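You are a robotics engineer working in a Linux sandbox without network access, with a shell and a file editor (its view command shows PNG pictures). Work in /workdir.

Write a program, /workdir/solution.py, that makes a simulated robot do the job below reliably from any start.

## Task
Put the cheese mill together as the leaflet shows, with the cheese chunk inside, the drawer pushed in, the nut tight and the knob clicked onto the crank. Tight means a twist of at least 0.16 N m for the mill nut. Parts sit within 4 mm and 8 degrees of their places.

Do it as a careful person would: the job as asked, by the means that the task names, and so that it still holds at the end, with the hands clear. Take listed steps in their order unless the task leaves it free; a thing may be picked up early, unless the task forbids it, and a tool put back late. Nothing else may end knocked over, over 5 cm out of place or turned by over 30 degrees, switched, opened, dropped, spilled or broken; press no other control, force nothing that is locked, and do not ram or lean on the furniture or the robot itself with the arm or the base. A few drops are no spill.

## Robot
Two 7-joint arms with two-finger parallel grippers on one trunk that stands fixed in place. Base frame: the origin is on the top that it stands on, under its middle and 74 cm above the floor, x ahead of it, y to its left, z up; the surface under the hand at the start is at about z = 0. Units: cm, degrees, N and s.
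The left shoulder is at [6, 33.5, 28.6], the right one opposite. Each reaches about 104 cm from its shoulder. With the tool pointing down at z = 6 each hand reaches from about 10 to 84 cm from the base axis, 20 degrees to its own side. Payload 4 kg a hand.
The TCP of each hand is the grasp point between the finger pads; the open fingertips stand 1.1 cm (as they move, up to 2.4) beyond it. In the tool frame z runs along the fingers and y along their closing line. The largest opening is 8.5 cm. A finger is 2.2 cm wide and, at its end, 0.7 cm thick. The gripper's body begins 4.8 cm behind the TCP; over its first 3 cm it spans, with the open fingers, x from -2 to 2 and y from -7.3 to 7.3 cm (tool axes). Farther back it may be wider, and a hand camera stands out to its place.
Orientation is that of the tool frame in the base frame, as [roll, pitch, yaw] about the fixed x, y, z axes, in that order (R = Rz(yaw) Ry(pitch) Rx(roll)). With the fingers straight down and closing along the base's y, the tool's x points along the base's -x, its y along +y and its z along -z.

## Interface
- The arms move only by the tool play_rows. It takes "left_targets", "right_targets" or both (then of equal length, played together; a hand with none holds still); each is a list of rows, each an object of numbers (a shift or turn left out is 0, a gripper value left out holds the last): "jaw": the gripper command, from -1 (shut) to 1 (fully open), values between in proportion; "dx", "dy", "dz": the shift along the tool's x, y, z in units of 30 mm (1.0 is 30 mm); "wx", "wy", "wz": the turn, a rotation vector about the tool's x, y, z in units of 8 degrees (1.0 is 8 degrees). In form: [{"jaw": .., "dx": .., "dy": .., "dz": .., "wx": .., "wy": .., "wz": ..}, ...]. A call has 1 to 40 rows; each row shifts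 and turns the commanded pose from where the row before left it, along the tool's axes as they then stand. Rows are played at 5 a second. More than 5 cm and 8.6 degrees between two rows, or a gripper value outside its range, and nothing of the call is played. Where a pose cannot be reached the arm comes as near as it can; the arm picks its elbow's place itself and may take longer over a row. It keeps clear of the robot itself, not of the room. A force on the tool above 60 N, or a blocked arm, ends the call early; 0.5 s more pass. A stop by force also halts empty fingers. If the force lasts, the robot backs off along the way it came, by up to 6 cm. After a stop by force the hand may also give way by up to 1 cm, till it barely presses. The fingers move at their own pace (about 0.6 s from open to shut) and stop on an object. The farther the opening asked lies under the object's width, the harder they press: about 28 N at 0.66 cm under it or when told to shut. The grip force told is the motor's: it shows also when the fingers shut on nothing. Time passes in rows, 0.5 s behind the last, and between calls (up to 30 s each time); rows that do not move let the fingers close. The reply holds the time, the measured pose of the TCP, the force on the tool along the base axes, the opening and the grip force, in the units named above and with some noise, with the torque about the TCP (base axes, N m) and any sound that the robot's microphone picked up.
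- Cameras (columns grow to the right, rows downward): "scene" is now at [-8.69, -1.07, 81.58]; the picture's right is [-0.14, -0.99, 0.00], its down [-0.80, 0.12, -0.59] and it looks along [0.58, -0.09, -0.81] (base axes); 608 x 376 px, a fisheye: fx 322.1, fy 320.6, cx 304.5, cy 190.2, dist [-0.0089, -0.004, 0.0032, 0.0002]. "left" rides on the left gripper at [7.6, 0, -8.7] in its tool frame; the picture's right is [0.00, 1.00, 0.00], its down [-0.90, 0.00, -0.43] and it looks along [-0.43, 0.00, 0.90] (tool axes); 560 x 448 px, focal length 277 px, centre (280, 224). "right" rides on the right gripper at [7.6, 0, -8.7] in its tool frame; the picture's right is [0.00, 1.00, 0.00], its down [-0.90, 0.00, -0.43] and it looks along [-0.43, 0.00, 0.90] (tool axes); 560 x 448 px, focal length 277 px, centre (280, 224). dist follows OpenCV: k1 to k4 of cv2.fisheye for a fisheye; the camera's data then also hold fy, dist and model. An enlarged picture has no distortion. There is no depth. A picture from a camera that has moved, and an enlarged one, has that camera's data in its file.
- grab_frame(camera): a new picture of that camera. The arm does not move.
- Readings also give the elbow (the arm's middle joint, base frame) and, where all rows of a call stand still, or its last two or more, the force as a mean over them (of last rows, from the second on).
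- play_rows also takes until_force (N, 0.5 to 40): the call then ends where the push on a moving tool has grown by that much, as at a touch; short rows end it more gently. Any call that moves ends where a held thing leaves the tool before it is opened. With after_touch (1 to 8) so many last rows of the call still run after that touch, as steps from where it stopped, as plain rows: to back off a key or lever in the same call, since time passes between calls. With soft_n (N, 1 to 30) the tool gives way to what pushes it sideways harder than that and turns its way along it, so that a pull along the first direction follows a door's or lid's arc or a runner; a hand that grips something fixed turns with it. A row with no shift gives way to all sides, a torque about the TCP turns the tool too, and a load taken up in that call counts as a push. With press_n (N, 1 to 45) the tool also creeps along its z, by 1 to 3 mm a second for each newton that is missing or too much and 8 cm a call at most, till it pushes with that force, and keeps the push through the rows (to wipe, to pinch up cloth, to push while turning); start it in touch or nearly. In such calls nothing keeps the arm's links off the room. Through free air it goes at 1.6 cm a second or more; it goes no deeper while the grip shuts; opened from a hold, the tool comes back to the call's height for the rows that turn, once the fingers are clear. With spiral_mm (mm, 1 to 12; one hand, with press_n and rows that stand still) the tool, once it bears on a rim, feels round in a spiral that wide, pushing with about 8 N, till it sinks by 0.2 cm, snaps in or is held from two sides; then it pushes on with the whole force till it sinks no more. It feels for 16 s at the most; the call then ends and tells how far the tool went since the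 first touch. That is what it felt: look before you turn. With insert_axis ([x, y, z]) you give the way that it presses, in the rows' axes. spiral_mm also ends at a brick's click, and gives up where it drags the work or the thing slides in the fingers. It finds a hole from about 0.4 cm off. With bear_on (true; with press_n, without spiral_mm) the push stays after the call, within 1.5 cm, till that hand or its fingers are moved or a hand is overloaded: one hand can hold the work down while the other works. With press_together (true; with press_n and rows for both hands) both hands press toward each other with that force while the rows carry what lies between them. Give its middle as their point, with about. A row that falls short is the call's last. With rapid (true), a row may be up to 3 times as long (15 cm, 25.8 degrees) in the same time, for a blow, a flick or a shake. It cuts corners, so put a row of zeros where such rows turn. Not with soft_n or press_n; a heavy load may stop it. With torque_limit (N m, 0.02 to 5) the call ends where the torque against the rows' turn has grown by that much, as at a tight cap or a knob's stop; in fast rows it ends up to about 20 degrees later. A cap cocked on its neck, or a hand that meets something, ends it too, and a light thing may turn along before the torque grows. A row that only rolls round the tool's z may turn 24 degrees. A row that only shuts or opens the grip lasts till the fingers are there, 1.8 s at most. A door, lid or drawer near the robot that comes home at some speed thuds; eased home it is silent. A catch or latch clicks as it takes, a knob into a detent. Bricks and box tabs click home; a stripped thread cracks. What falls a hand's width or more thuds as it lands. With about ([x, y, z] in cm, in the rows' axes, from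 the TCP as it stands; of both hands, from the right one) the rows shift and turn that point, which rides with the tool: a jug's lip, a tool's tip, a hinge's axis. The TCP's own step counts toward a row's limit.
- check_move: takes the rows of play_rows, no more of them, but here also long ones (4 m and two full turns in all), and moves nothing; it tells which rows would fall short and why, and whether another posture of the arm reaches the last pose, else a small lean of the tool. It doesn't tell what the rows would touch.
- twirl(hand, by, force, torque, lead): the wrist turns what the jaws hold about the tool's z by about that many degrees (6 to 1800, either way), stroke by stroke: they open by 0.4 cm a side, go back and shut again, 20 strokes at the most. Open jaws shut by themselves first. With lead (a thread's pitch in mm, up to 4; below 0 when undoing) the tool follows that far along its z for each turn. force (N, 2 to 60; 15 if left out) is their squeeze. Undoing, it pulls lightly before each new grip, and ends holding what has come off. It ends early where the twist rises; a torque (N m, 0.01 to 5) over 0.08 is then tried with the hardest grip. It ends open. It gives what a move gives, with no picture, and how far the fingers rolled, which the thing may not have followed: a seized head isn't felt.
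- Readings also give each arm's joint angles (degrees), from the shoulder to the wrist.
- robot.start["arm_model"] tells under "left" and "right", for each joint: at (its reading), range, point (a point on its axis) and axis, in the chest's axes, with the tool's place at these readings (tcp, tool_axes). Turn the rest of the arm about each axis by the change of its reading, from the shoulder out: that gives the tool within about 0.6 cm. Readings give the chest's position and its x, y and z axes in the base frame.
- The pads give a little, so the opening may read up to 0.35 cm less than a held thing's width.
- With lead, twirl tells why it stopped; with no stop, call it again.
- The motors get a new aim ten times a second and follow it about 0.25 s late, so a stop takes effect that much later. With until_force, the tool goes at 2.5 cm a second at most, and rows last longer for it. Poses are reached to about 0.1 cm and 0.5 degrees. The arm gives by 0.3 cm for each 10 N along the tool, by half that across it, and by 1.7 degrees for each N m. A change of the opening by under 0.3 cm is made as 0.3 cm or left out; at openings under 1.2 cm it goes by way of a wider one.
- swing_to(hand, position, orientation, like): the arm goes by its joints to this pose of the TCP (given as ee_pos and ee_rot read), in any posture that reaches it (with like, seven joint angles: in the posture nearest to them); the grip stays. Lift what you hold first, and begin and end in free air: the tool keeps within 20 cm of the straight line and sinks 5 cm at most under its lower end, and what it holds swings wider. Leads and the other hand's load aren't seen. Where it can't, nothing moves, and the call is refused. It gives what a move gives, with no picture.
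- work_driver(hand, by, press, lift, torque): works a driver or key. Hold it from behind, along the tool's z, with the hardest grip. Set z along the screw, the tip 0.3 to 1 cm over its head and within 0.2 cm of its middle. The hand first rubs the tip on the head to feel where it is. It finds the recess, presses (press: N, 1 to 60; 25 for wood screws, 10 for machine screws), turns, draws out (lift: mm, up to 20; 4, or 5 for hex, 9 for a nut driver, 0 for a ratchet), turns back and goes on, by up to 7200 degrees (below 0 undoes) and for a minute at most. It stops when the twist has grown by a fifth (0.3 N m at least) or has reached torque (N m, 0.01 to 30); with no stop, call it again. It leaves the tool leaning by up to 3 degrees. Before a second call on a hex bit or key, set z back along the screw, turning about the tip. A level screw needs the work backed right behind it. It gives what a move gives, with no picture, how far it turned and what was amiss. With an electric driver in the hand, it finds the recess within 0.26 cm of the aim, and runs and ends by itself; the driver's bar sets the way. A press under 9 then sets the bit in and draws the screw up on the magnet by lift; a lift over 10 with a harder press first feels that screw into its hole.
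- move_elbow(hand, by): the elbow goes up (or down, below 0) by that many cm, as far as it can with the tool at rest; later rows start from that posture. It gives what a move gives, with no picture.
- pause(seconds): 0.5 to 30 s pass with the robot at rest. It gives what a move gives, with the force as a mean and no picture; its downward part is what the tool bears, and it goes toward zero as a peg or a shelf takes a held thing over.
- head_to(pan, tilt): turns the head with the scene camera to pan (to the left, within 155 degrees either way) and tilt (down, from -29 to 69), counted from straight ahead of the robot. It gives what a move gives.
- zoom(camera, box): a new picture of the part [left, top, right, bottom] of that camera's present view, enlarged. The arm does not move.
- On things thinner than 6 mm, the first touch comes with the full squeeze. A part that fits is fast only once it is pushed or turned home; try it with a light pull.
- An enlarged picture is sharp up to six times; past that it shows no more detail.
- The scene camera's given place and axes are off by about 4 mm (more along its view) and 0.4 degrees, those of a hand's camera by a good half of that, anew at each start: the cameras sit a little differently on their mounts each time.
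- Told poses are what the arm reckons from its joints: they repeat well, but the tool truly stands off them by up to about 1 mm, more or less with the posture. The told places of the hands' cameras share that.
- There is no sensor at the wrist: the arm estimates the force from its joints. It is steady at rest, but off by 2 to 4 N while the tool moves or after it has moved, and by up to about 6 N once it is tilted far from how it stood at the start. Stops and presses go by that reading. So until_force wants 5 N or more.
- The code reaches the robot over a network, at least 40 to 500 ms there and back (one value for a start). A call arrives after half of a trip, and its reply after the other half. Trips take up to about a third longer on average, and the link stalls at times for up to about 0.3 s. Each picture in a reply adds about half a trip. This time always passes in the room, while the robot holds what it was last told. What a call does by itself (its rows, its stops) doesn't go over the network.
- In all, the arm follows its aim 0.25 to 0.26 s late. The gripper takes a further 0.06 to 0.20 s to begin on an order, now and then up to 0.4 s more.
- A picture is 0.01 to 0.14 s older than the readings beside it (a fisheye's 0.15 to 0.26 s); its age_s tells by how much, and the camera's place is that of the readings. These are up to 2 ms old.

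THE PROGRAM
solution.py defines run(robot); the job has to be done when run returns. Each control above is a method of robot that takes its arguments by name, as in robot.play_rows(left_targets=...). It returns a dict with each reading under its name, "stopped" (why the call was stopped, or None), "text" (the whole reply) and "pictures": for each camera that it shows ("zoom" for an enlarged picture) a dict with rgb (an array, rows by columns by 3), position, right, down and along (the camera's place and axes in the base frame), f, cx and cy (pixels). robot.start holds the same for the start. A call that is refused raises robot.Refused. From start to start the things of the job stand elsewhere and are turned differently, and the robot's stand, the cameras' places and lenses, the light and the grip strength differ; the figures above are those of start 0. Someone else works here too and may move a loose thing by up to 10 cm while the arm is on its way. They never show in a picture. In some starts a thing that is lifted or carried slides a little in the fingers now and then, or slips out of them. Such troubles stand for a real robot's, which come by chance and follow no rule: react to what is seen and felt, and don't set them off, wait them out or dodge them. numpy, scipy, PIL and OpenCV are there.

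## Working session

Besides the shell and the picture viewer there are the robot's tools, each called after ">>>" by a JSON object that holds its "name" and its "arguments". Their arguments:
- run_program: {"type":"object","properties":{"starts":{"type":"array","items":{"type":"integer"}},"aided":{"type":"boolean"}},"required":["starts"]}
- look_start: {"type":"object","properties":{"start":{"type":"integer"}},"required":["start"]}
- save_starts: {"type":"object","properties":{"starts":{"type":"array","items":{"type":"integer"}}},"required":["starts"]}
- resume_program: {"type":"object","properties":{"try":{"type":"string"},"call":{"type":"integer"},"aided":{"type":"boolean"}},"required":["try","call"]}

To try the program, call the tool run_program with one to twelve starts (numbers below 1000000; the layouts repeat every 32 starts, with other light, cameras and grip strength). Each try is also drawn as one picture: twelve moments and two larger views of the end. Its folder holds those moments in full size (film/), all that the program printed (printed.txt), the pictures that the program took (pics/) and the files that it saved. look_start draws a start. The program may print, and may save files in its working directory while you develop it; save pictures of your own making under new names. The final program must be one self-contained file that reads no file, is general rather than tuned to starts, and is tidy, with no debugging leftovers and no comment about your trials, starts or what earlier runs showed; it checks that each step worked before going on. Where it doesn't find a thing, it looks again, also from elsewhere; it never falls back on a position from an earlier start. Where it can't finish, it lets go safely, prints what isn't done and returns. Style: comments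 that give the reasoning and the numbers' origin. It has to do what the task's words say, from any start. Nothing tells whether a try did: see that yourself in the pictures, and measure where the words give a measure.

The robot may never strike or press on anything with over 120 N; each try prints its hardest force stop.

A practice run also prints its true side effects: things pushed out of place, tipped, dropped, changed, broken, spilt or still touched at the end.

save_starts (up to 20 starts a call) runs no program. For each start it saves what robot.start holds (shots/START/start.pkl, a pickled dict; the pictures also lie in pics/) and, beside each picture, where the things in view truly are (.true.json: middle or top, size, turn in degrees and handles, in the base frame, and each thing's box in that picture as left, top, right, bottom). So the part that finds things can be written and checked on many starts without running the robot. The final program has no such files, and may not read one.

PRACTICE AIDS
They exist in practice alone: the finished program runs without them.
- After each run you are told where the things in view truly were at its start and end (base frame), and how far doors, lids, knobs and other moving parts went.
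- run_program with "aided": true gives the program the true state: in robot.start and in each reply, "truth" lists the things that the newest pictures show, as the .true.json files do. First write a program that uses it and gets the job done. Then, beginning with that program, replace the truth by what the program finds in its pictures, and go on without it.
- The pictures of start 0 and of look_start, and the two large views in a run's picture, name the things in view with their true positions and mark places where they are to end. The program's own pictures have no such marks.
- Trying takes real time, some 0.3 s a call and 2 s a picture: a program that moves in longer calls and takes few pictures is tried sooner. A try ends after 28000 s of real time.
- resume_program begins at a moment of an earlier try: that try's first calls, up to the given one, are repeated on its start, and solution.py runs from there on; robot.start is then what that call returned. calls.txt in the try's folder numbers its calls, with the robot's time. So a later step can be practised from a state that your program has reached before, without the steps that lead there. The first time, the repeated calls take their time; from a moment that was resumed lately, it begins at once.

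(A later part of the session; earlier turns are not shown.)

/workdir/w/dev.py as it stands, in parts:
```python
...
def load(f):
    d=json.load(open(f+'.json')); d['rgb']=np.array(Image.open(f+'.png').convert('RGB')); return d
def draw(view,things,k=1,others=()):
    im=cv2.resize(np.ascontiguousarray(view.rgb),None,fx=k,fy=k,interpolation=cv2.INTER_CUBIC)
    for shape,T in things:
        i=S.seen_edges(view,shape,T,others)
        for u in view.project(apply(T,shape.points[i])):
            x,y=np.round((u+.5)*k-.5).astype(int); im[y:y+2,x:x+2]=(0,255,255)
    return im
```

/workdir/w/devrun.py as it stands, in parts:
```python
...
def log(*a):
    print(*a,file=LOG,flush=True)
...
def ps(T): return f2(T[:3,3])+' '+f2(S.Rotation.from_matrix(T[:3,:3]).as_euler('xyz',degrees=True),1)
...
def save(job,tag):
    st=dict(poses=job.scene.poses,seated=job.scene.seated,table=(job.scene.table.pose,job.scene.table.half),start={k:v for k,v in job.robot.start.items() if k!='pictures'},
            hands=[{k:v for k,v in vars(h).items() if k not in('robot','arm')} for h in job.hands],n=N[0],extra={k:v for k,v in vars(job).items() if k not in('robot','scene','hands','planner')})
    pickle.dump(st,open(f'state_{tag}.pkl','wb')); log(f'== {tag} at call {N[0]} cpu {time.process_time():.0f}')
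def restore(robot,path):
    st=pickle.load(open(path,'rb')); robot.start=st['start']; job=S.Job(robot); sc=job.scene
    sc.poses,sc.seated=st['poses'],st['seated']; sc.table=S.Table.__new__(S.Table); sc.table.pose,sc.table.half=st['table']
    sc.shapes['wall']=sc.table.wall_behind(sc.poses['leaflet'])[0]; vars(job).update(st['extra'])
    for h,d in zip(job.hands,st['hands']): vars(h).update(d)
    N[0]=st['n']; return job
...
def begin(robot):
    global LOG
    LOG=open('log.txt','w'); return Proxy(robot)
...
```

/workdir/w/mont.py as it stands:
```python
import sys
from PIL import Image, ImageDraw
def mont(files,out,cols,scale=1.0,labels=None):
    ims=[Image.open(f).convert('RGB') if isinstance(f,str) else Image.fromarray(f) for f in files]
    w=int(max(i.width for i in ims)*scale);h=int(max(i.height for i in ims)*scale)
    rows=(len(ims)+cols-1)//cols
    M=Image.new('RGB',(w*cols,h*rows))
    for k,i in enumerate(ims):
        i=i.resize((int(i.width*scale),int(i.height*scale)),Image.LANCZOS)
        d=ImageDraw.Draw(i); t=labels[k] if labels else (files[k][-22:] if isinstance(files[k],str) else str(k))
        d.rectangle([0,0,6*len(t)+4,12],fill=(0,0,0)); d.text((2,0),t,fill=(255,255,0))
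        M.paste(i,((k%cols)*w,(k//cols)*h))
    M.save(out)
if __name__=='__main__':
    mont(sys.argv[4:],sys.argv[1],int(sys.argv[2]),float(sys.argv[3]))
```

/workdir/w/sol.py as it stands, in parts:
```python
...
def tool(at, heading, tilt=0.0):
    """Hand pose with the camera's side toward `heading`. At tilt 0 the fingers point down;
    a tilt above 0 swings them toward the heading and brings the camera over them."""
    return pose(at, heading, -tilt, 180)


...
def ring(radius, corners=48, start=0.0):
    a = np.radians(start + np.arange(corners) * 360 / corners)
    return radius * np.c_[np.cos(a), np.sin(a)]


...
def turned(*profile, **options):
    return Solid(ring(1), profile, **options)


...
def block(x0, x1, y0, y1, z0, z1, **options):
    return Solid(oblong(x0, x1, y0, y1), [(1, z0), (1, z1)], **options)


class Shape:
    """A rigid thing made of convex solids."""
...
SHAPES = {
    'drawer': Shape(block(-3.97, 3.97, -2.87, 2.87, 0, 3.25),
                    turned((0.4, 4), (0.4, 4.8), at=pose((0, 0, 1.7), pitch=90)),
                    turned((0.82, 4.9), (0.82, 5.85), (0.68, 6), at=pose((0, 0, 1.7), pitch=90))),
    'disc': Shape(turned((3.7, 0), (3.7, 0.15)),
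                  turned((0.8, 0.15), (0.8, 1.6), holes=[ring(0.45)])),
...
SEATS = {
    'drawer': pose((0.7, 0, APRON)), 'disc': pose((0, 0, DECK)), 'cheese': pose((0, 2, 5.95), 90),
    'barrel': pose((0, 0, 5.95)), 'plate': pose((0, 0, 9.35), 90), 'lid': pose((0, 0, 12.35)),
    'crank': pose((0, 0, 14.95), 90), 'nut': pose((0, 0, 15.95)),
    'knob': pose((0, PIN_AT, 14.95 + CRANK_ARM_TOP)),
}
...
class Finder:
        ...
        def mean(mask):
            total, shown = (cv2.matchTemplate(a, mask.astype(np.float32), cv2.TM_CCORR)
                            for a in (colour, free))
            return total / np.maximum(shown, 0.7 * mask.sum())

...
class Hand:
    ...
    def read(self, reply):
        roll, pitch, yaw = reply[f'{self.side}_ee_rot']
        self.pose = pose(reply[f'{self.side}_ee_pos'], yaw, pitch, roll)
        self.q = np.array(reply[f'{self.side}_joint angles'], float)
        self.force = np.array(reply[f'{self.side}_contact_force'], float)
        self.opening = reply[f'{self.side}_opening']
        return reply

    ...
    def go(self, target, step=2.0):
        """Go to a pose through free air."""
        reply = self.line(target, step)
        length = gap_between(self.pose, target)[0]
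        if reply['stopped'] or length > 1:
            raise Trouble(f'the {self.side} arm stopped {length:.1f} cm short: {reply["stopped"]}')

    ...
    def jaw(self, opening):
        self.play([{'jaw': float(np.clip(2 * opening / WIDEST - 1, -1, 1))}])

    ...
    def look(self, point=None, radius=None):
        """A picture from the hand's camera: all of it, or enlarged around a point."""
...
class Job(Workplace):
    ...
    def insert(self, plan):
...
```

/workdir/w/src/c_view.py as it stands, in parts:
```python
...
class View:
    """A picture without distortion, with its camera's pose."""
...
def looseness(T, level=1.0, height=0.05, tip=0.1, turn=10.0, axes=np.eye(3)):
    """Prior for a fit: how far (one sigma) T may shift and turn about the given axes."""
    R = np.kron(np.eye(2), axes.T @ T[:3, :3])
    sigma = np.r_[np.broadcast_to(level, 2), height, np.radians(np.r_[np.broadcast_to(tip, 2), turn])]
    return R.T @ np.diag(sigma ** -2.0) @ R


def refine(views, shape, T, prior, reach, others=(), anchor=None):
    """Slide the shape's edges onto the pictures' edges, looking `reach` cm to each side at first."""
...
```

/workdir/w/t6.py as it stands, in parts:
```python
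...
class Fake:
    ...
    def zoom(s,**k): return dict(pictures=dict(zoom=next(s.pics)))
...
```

```bash
cd /workdir; ls runs/005_start0/pics/*.png | wc -l; python3 w/mont.py /tmp/m.png 6 0.4 $(ls runs/005_start0/pics/*.png | head -36); ls runs/005_start0/pics/*.png | head -36 | xargs -n1 basename | tr '\n' ' '; grep -n "drawer" runs/012_start7/log.txt | head -20; sed -n '/> insert/,/== disc/p' runs/012_start7/log.txt | head -32 | cut -c1-200
```

```text
15
000_left.png 000_right.png 000_scene.png 012_zoom.png 018_zoom.png 024_zoom.png 030_zoom.png 036_zoom.png 043_zoom.png 049_zoom.png 058_zoom.png 064_zoom.png 075_zoom.png 081_zoom.png 087_zoom.png 10:== drawer at call 8 cpu 17
11:> fit drawer
12:> take drawer right line 270 tilt 0 goal [28.45 0.22 0.83] [-0.0 -0.0 -179.7]
25:   fit9 watch drawer sup 0.81 seen 1.00 [13.12 9.41 -0.01] [0.0 -0.0 -15.5] moved [0.30 0.19 -0.01] 2.4deg err[-0.01 0.14 -0.08]
28:   fit12 inspect drawer sup 0.53 seen 1.00 [13.11 9.41 -0.02] [0.0 -0.0 -15.4] moved [-0.01 0.00 -0.01] 0.1deg err[-0.01 0.14 -0.09]
30:> search_for drawer
33:> take drawer right line 270 tilt 20 goal [24.65 24.82 0.07] [0.0 0.0 90.0]
37:   fit13 watch drawer sup 0.72 seen 1.00 [12.86 9.47 -0.00] [-0.0 0.0 -15.2] moved [-0.02 0.02 -0.00] 179.4deg err[-0.27 0.20 -0.08]
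39:   fit15 inspect drawer sup 0.72 seen 1.00 [13.23 9.35 0.02] [-0.0 0.0 -15.3] moved [0.37 -0.11 0.02] 0.1deg err[0.10 0.09 -0.06]
41:> take drawer right line 90 tilt 20 goal [28.65 0.15 0.82] [-0.1 -0.2 179.9]
44:   fit16 watch drawer sup 0.93 seen 1.00 [13.12 9.42 0.02] [-0.0 0.0 -15.3] moved [-0.11 0.07 0.01] 0.0deg err[-0.01 0.16 -0.05]
46:   fit18 inspect drawer sup 0.82 seen 1.00 [13.12 9.42 0.02] [-0.0 0.0 -15.4] moved [0.00 -0.01 -0.01] 0.0deg err[-0.00 0.15 -0.06]
50:   fit19 inspect drawer sup 0.77 seen 1.00 [13.12 9.42 -0.02] [0.0 0.0 -15.4] moved [-0.00 0.01 -0.04] 0.1deg err[-0.00 0.15 -0.10]
58:   fit20 see_load drawer sup 0.62 seen 0.94 [23.52 0.16 2.25] [-0.0 -0.6 -179.6] moved [0.02 0.05 -0.04] 0.6deg
69:drawer left [-0.05 -0.02  0.08]
> insert right line 90 tilt 20 goal [28.65 0.15 0.82] [-0.1 -0.2 179.9]
#44 t112 r swing_to  [20.55 0.12 17.95] [179.8 -19.8 0.1] F[-2 2 -0] o5.8 q[78 16 -6 119 30 47 -104] 
#45 t114 r 7r  [20.61 0.11 5.41] [-179.9 -19.7 -0.1] F[-2 1 1] o5.8 
   fit20 see_load drawer sup 0.62 seen 0.94 [23.52 0.16 2.25] [-0.0 -0.6 -179.6] moved [0.02 0.05 -0.04] 0.6deg
   fit21 see_seat MILL sup 0.81 seen 0.40 [32.92 0.07 0.02] [-0.1 -0.2 179.9] moved [-0.03 -0.07 0.01] 0.0deg
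#48 t116 r 3r  [20.53 0.16 4.19] [-179.8 -20.2 -0.6] F[-2 1 -0] o5.8 
#49 t117 r 1r  [20.97 0.02 4.03] [-179.8 -20.1 -0.7] F[-2 2 1] o5.8 
#50 t118 r 1r  [20.96 0.02 4.13] [-179.8 -20.1 -0.6] F[-2 2 0] o5.8 
#51 t118 r 1r  [20.95 0.02 4.13] [-179.8 -20.1 -0.6] F[-2 2 0] o5.8 
#52 t119 r 1r  [21.07 0.01 4.13] [-179.8 -20.1 -0.7] F[-1 2 0] o5.8 
#53 t120 r 1r  [20.94 0.14 4.09] [-179.8 -20.1 -0.6] F[-1 1 0] o5.8 
#54 t121 r 1r  [21.05 -0.01 4.08] [-179.8 -20.1 -0.7] F[-1 1 1] o5.8 
#55 t122 r 1r  [20.94 0.12 4.20] [-179.8 -20.2 -0.6] F[-1 1 -0] o5.8 
#56 t127 r 24r {'until_force': 7} [25.64 0.03 4.06] [-179.8 -20.1 -0.7] F[0 2 0] o5.8 
drawer left [-0.05 -0.02  0.08]
#57 t128 r jaw0.73  [25.62 0.03 4.06] [-179.8 -20.2 -0.6] F[-0 2 -1] o7.4 
#58 t131 r 9r  [25.60 0.04 21.25] [-179.8 -20.2 -0.6] F[-2 0 -1] o7.4 
> push    
#59 t132 l jaw-1.00  [37.30 28.54 69.16] [179.8 -54.8 -7.9] F[2 3 -1] o0.0 
#60 t138 r swing_to  [37.35 -28.38 69.20] [179.9 -55.1 8.0] F[-2 2 0] o7.4 q[8 -25 -0 75 0 75 -0] 
#61 t144 l swing_to  [20.21 0.08 18.11] [180.0 0.2 179.7] F[-1 2 1] o0.0 q[65 16 -2 113 1 50 113] 
#62 t146 l 7r  [20.25 0.14 4.15] [179.9 0.1 179.7] F[0 3 1] o0.0 
#63 t154 l 36r {'until_force': 10} [25.36 0.06 4.24] [179.9 -0.1 179.5] F[-6 0 2] o0.0 
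t: 154.2
left_ee_pos: [25.36, 0.06, 4.24]
left_ee_rot: [179.9, -0.1, 179.5]
left_contact_force: [-5.8, 0.3, 2.0]
left_torque: [-0.15, 0.02, 0.19]
left_opening: 0.0
left_grasp_force: 19.6
left_joint angles: [56.9, 34.9, -3.2, 118.1, 3.8, 27.2, 117.5]
left_elbow: [19.6, 13.19, 63.1]
```

View /tmp/m.png

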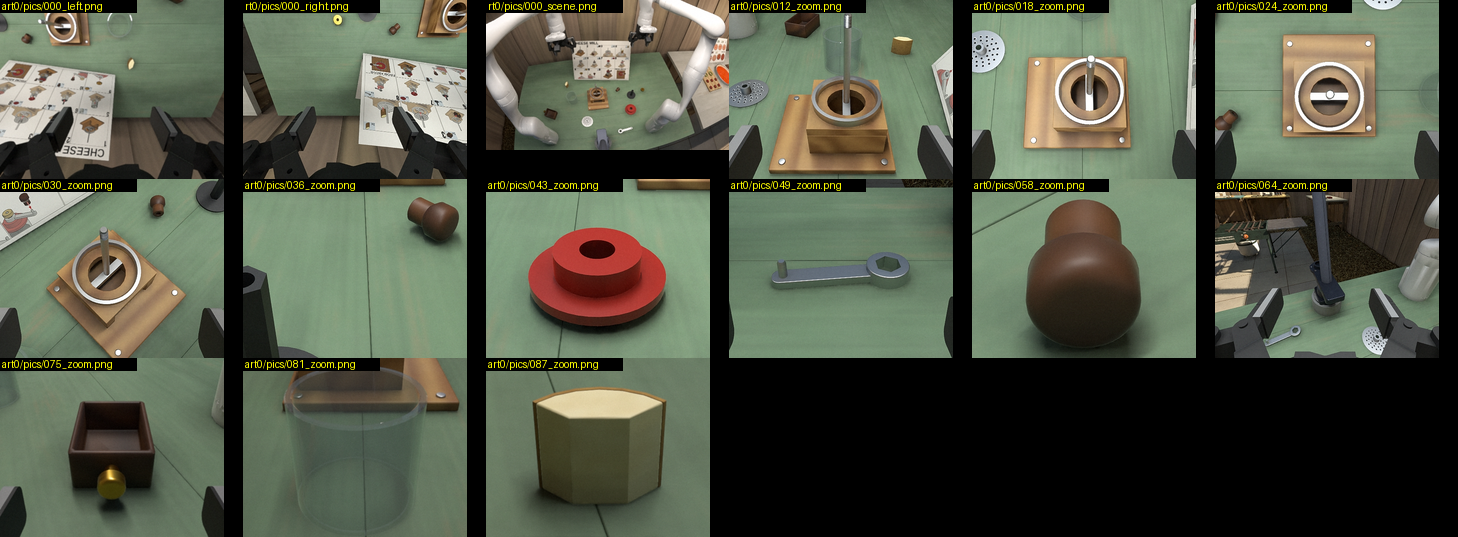

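```bash
cd /workdir; cat > solution.py <<'E'
import sys; sys.path.insert(0,'/workdir/w')
import devrun,pickle,numpy as np
from devrun import S,log,f2,ps
def run(robot):
    now=robot.start; P=devrun.begin(robot)
    job=devrun.restore(P,'/workdir/runs/012_start7/state_disc.pkl')
    for h in job.hands: h.read(now); h.aim=h.pose
    h=job.hands[0]; h.jaw(8.5)
    h.go(S.tool((20,0,22),-40,0))
    h.go(S.tool((21,3,12),-40,30))
    h.go(S.tool((22,4,4.5),-40,50))
    v=h.look((28,0,3),5.5); log(ps(devrun.TRUTH['drawer']))
    mill=job.scene.poses['mill']
    from PIL import Image
    Image.fromarray(devrun.draw(v,[(S.MILL,mill),(S.SHAPES['drawer'],mill@S.SEATS['drawer'])],2)).save('front.jpg')
E
grep -n "" runs/012_start7/calls.txt | sed -n 60,68p
```

```text
60:60 137.8 s swing_to
61:61 144.3 s swing_to
62:62 146.4 s play_rows
63:63 154.2 s play_rows
64:64 155.5 s play_rows
65:65 157.7 s play_rows
66:66 159.7 s play_rows
67:67 161.3 s swing_to
68:68 162.2 s play_rows
```

>>> {"name": "resume_program", "arguments": {"try": "012_start7", "call": 65, "aided": true}}

```text
start 7: the program crashed; ended at 168 s after 3 calls; force stops 0; side effects: none; picture: runs/015_start7/film.png
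truly, at the start (base frame, cm): mill drawer middle [14.1, 9.0, 1.7], turned 75.0 degrees; grating disc middle [38.0, 22.8, 0.8], turned 13.0 degrees; cheese chunk middle [12.7, 20.5, 1.7], turned -146.0 degrees; mill barrel middle [35.9, 33.4, 3.5], turned -164.0 degrees; press plate middle [28.1, -11.5, 3.3], turned -155.0 degrees; mill lid middle [37.0, -22.8, 1.3], turned 38.0 degrees; mill crank middle [37.1, 13.4, 0.9], turned 171.0 degrees; crank knob middle [4.1, -16.7, 1.3], turned -81.0 degrees; mill nut middle [25.0, -20.6, 0.7], turned 45.0 degrees; leaflet middle [60.8, 3.5, 13.3], turned -91.0 degrees
truly, at the end (base frame, cm): mill drawer middle [31.5, -0.1, 2.7], turned -90.0 degrees; grating disc middle [38.0, 22.8, 0.8], turned 13.0 degrees; cheese chunk middle [12.7, 20.5, 1.7], turned -146.0 degrees; mill barrel middle [35.9, 33.4, 3.5], turned -164.0 degrees; press plate middle [28.1, -11.5, 3.3], turned -155.0 degrees; mill lid middle [37.0, -22.8, 1.3], turned 38.0 degrees; mill crank middle [37.1, 13.4, 0.9], turned 171.0 degrees; crank knob middle [4.1, -16.7, 1.3], turned -81.0 degrees; mill nut middle [25.0, -20.6, 0.7], turned 45.0 degrees; leaflet middle [60.8, 3.5, 13.3], turned -91.0 degrees
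Traceback (most recent call last):
  File "solution.py", line 10, in run
    h.go(S.tool((21,3,12),-40,30))
    ~~~~^^^^^^^^^^^^^^^^^^^^^^^^^^
  File "/workdir/w/sol.py", line 1032, in go
    raise Trouble(f'the {self.side} arm stopped {length:.1f} cm short: {reply["stopped"]}')
sol.Trouble: the left arm stopped 1.2 cm short: None
```

```bash
cd /workdir; sed -i 's/h.go(/h.line(/' solution.py; sed -i 's/(21,3,12),-40,30/(22,3,12),-40,20/; s/(22,4,4.5),-40,50/(23,3,4.5),-40,35/' solution.py; cat runs/015_start7/log.txt | cut -c1-300
```

```text
#66 t159 l jaw1.00  [20.20 0.04 18.24] [180.0 0.1 179.9] F[-0 1 2] o8.52 
#67 t166 l 29r  [19.96 -0.04 22.02] [179.8 0.0 -40.1] F[-1 1 -0] o8.52 
#68 t168 l 6r  [20.83 2.67 13.11] [179.8 -26.5 -39.9] F[-0 1 1] o8.52 left hand out of reach, approached as far as the arm can: row 6 (row 6: joint 4 at its end (1 is at the shoulder); short by 1.2 cm and 3.0 degrees)
```

>>> {"name": "resume_program", "arguments": {"try": "012_start7", "call": 65, "aided": true}}

```text
start 7: the program ran to its end; ended at 169 s after 5 calls; force stops 0; side effects: none; picture: runs/016_start7/film.png
truly, at the start (base frame, cm): mill drawer middle [14.1, 9.0, 1.7], turned 75.0 degrees; grating disc middle [38.0, 22.8, 0.8], turned 13.0 degrees; cheese chunk middle [12.7, 20.5, 1.7], turned -146.0 degrees; mill barrel middle [35.9, 33.4, 3.5], turned -164.0 degrees; press plate middle [28.1, -11.5, 3.3], turned -155.0 degrees; mill lid middle [37.0, -22.8, 1.3], turned 38.0 degrees; mill crank middle [37.1, 13.4, 0.9], turned 171.0 degrees; crank knob middle [4.1, -16.7, 1.3], turned -81.0 degrees; mill nut middle [25.0, -20.6, 0.7], turned 45.0 degrees; leaflet middle [60.8, 3.5, 13.3], turned -91.0 degrees
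truly, at the end (base frame, cm): mill drawer middle [31.5, -0.1, 2.7], turned -90.0 degrees; grating disc middle [38.0, 22.8, 0.8], turned 13.0 degrees; cheese chunk middle [12.7, 20.5, 1.7], turned -146.0 degrees; mill barrel middle [35.9, 33.4, 3.5], turned -164.0 degrees; press plate middle [28.1, -11.5, 3.3], turned -155.0 degrees; mill lid middle [37.0, -22.8, 1.3], turned 38.0 degrees; mill crank middle [37.1, 13.4, 0.9], turned 171.0 degrees; crank knob middle [4.1, -16.7, 1.3], turned -81.0 degrees; mill nut middle [25.0, -20.6, 0.7], turned 45.0 degrees; leaflet middle [60.8, 3.5, 13.3], turned -91.0 degrees
```

```bash
cd /workdir; ls runs/016_start7/pics; python3 - <<'E'
from PIL import Image
import glob
a=Image.open('/workdir/runs/016_start7/front.jpg'); f=sorted(glob.glob('/workdir/runs/016_start7/pics/*zoom.png'))[-1]
b=Image.open(f).resize((840,672),Image.BICUBIC); a=a.resize((840,672))
m=Image.new('RGB',(1680,672)); m.paste(b,(0,0)); m.paste(a,(840,0)); m.save('/tmp/m.png')
E
```

```text
090_zoom.json
090_zoom.png
```

View /tmp/m.png

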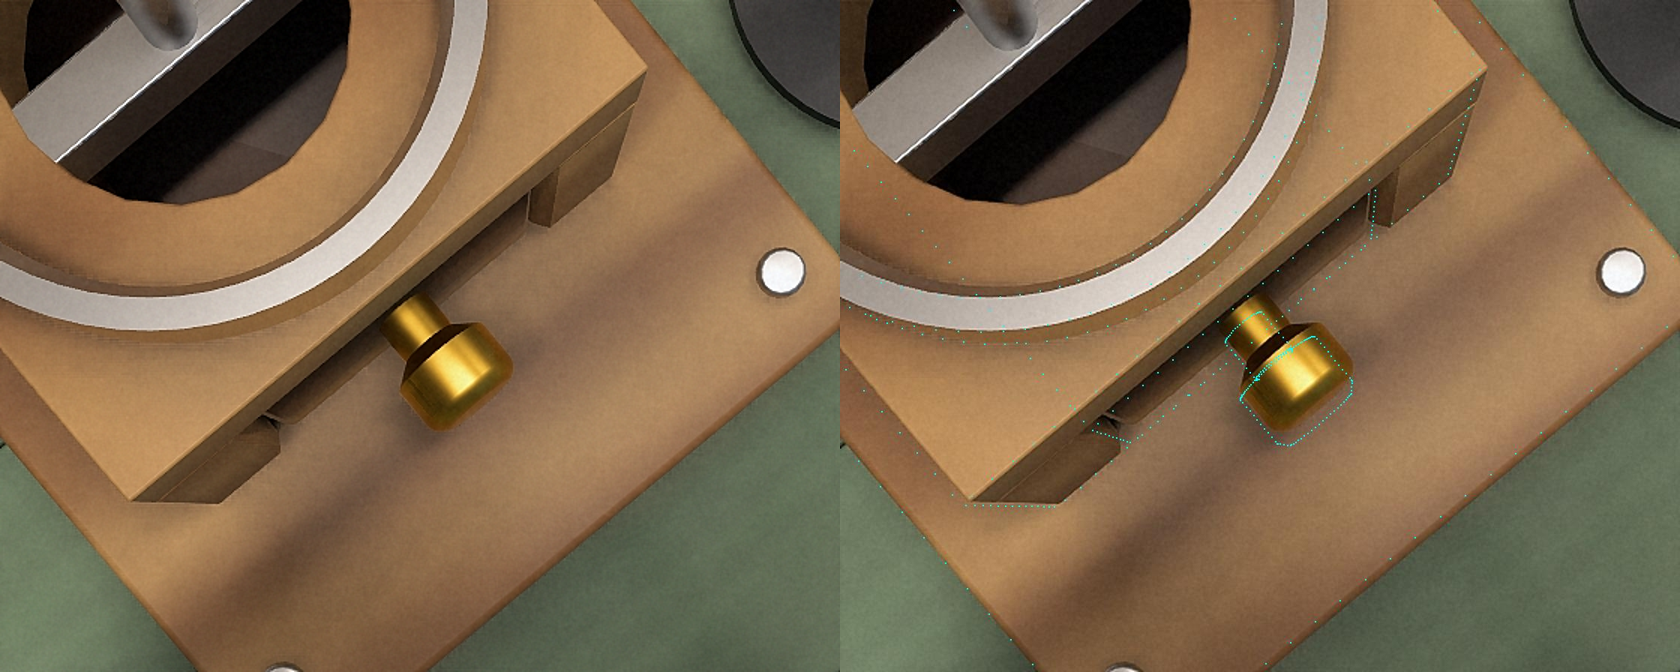

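```bash
cd /workdir/w; cat rp.py; cat > /tmp/ap.py <<'E'
import sys; sys.path.insert(0,'/workdir/w')
from rp import *
import glob
fs=[f[:6] for f in []]
files=[]
for d in ('012_start7','011_start2'):
    for j in sorted(glob.glob(f'/workdir/runs/{d}/fit*_MILL.jpg')): files.append(j.rsplit('_',2)[0].split('_see')[0]+'.pkl')
files=[f for f in files if os.path.exists(f)]
def mk(a,b,x0=-5.96,x1=9.36,y=6.92,deck=5.8):
    return Shape(block(x0,x1,-y,y,0,a),block(-4.68,4.68,-4.68,4.68,b,deck),turned((4.39,deck),(4.39,6.8),holes=[ring(3.95)],opaque=False),turned((0.39,5.5),(0.39,17.2),(0.3,17.35)))
V=[]
for f in files:
    rgb,eye,axes,ff,c,n,T,U,H,P=pickle.load(open(f,'rb'))
    v=View(dict(rgb=rgb,right=axes[0],down=axes[1],along=axes[2],position=eye,f=ff,cx=c[0]+.5,cy=c[1]+.5)); V.append((v,U))
for args in [(0.8,0.8),(0.8,1.0),(1.0,1.0),(1.0,1.0,-5.93,9.33,6.88),(0.9,1.0),(1.0,1.0,-5.9,9.3,6.85),(1.0,1.0,-6,9.4,6.9)]:
    sh=mk(*args); F=[refine([v],sh,U,looseness(U,height=.3,tip=.5),0.3) for v,U in V]
    print(args,np.mean([f.support for f in F]).round(3),np.array([f.support for f in F]))
E
sed -i '1a import os' /tmp/ap.py; python3 /tmp/ap.py
```

```text
from dev import *
def replay(f):
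    rgb,eye,axes,fo,centre,n,T,res,hands,poses=pickle.load(open(f,'rb'))
    v=View(dict(rgb=rgb,position=eye,right=axes[0],down=axes[1],along=axes[2],f=fo,cx=centre[0]+.5,cy=centre[1]+.5))
    h=min(hands.values(),key=lambda h:np.linalg.norm(h[0][:3,3]-eye)); v.blockers=[(finger_shape(h[1]),h[0])]
    return v,n,T,res,h,poses
def ps(T): return str(T[:3,3])+str(Rotation.from_matrix(T[:3,:3]).as_euler('xyz',degrees=True).round(1))
(0.8, 0.8) 0.84 [0.8  0.87 0.87 0.8  0.88 0.83 0.84]
(0.8, 1.0) 0.841 [0.8  0.87 0.88 0.79 0.88 0.84 0.83]
(1.0, 1.0) 0.886 [0.88 0.91 0.89 0.86 0.88 0.9  0.89]
(1.0, 1.0, -5.93, 9.33, 6.88) 0.859 [0.85 0.88 0.84 0.81 0.88 0.86 0.88]
(0.9, 1.0) 0.874 [0.85 0.91 0.88 0.81 0.88 0.9  0.88]
(1.0, 1.0, -5.9, 9.3, 6.85) 0.778 [0.72 0.8  0.76 0.74 0.84 0.77 0.81]
(1.0, 1.0, -6, 9.4, 6.9) 0.881 [0.85 0.88 0.88 0.87 0.93 0.88 0.88]
```

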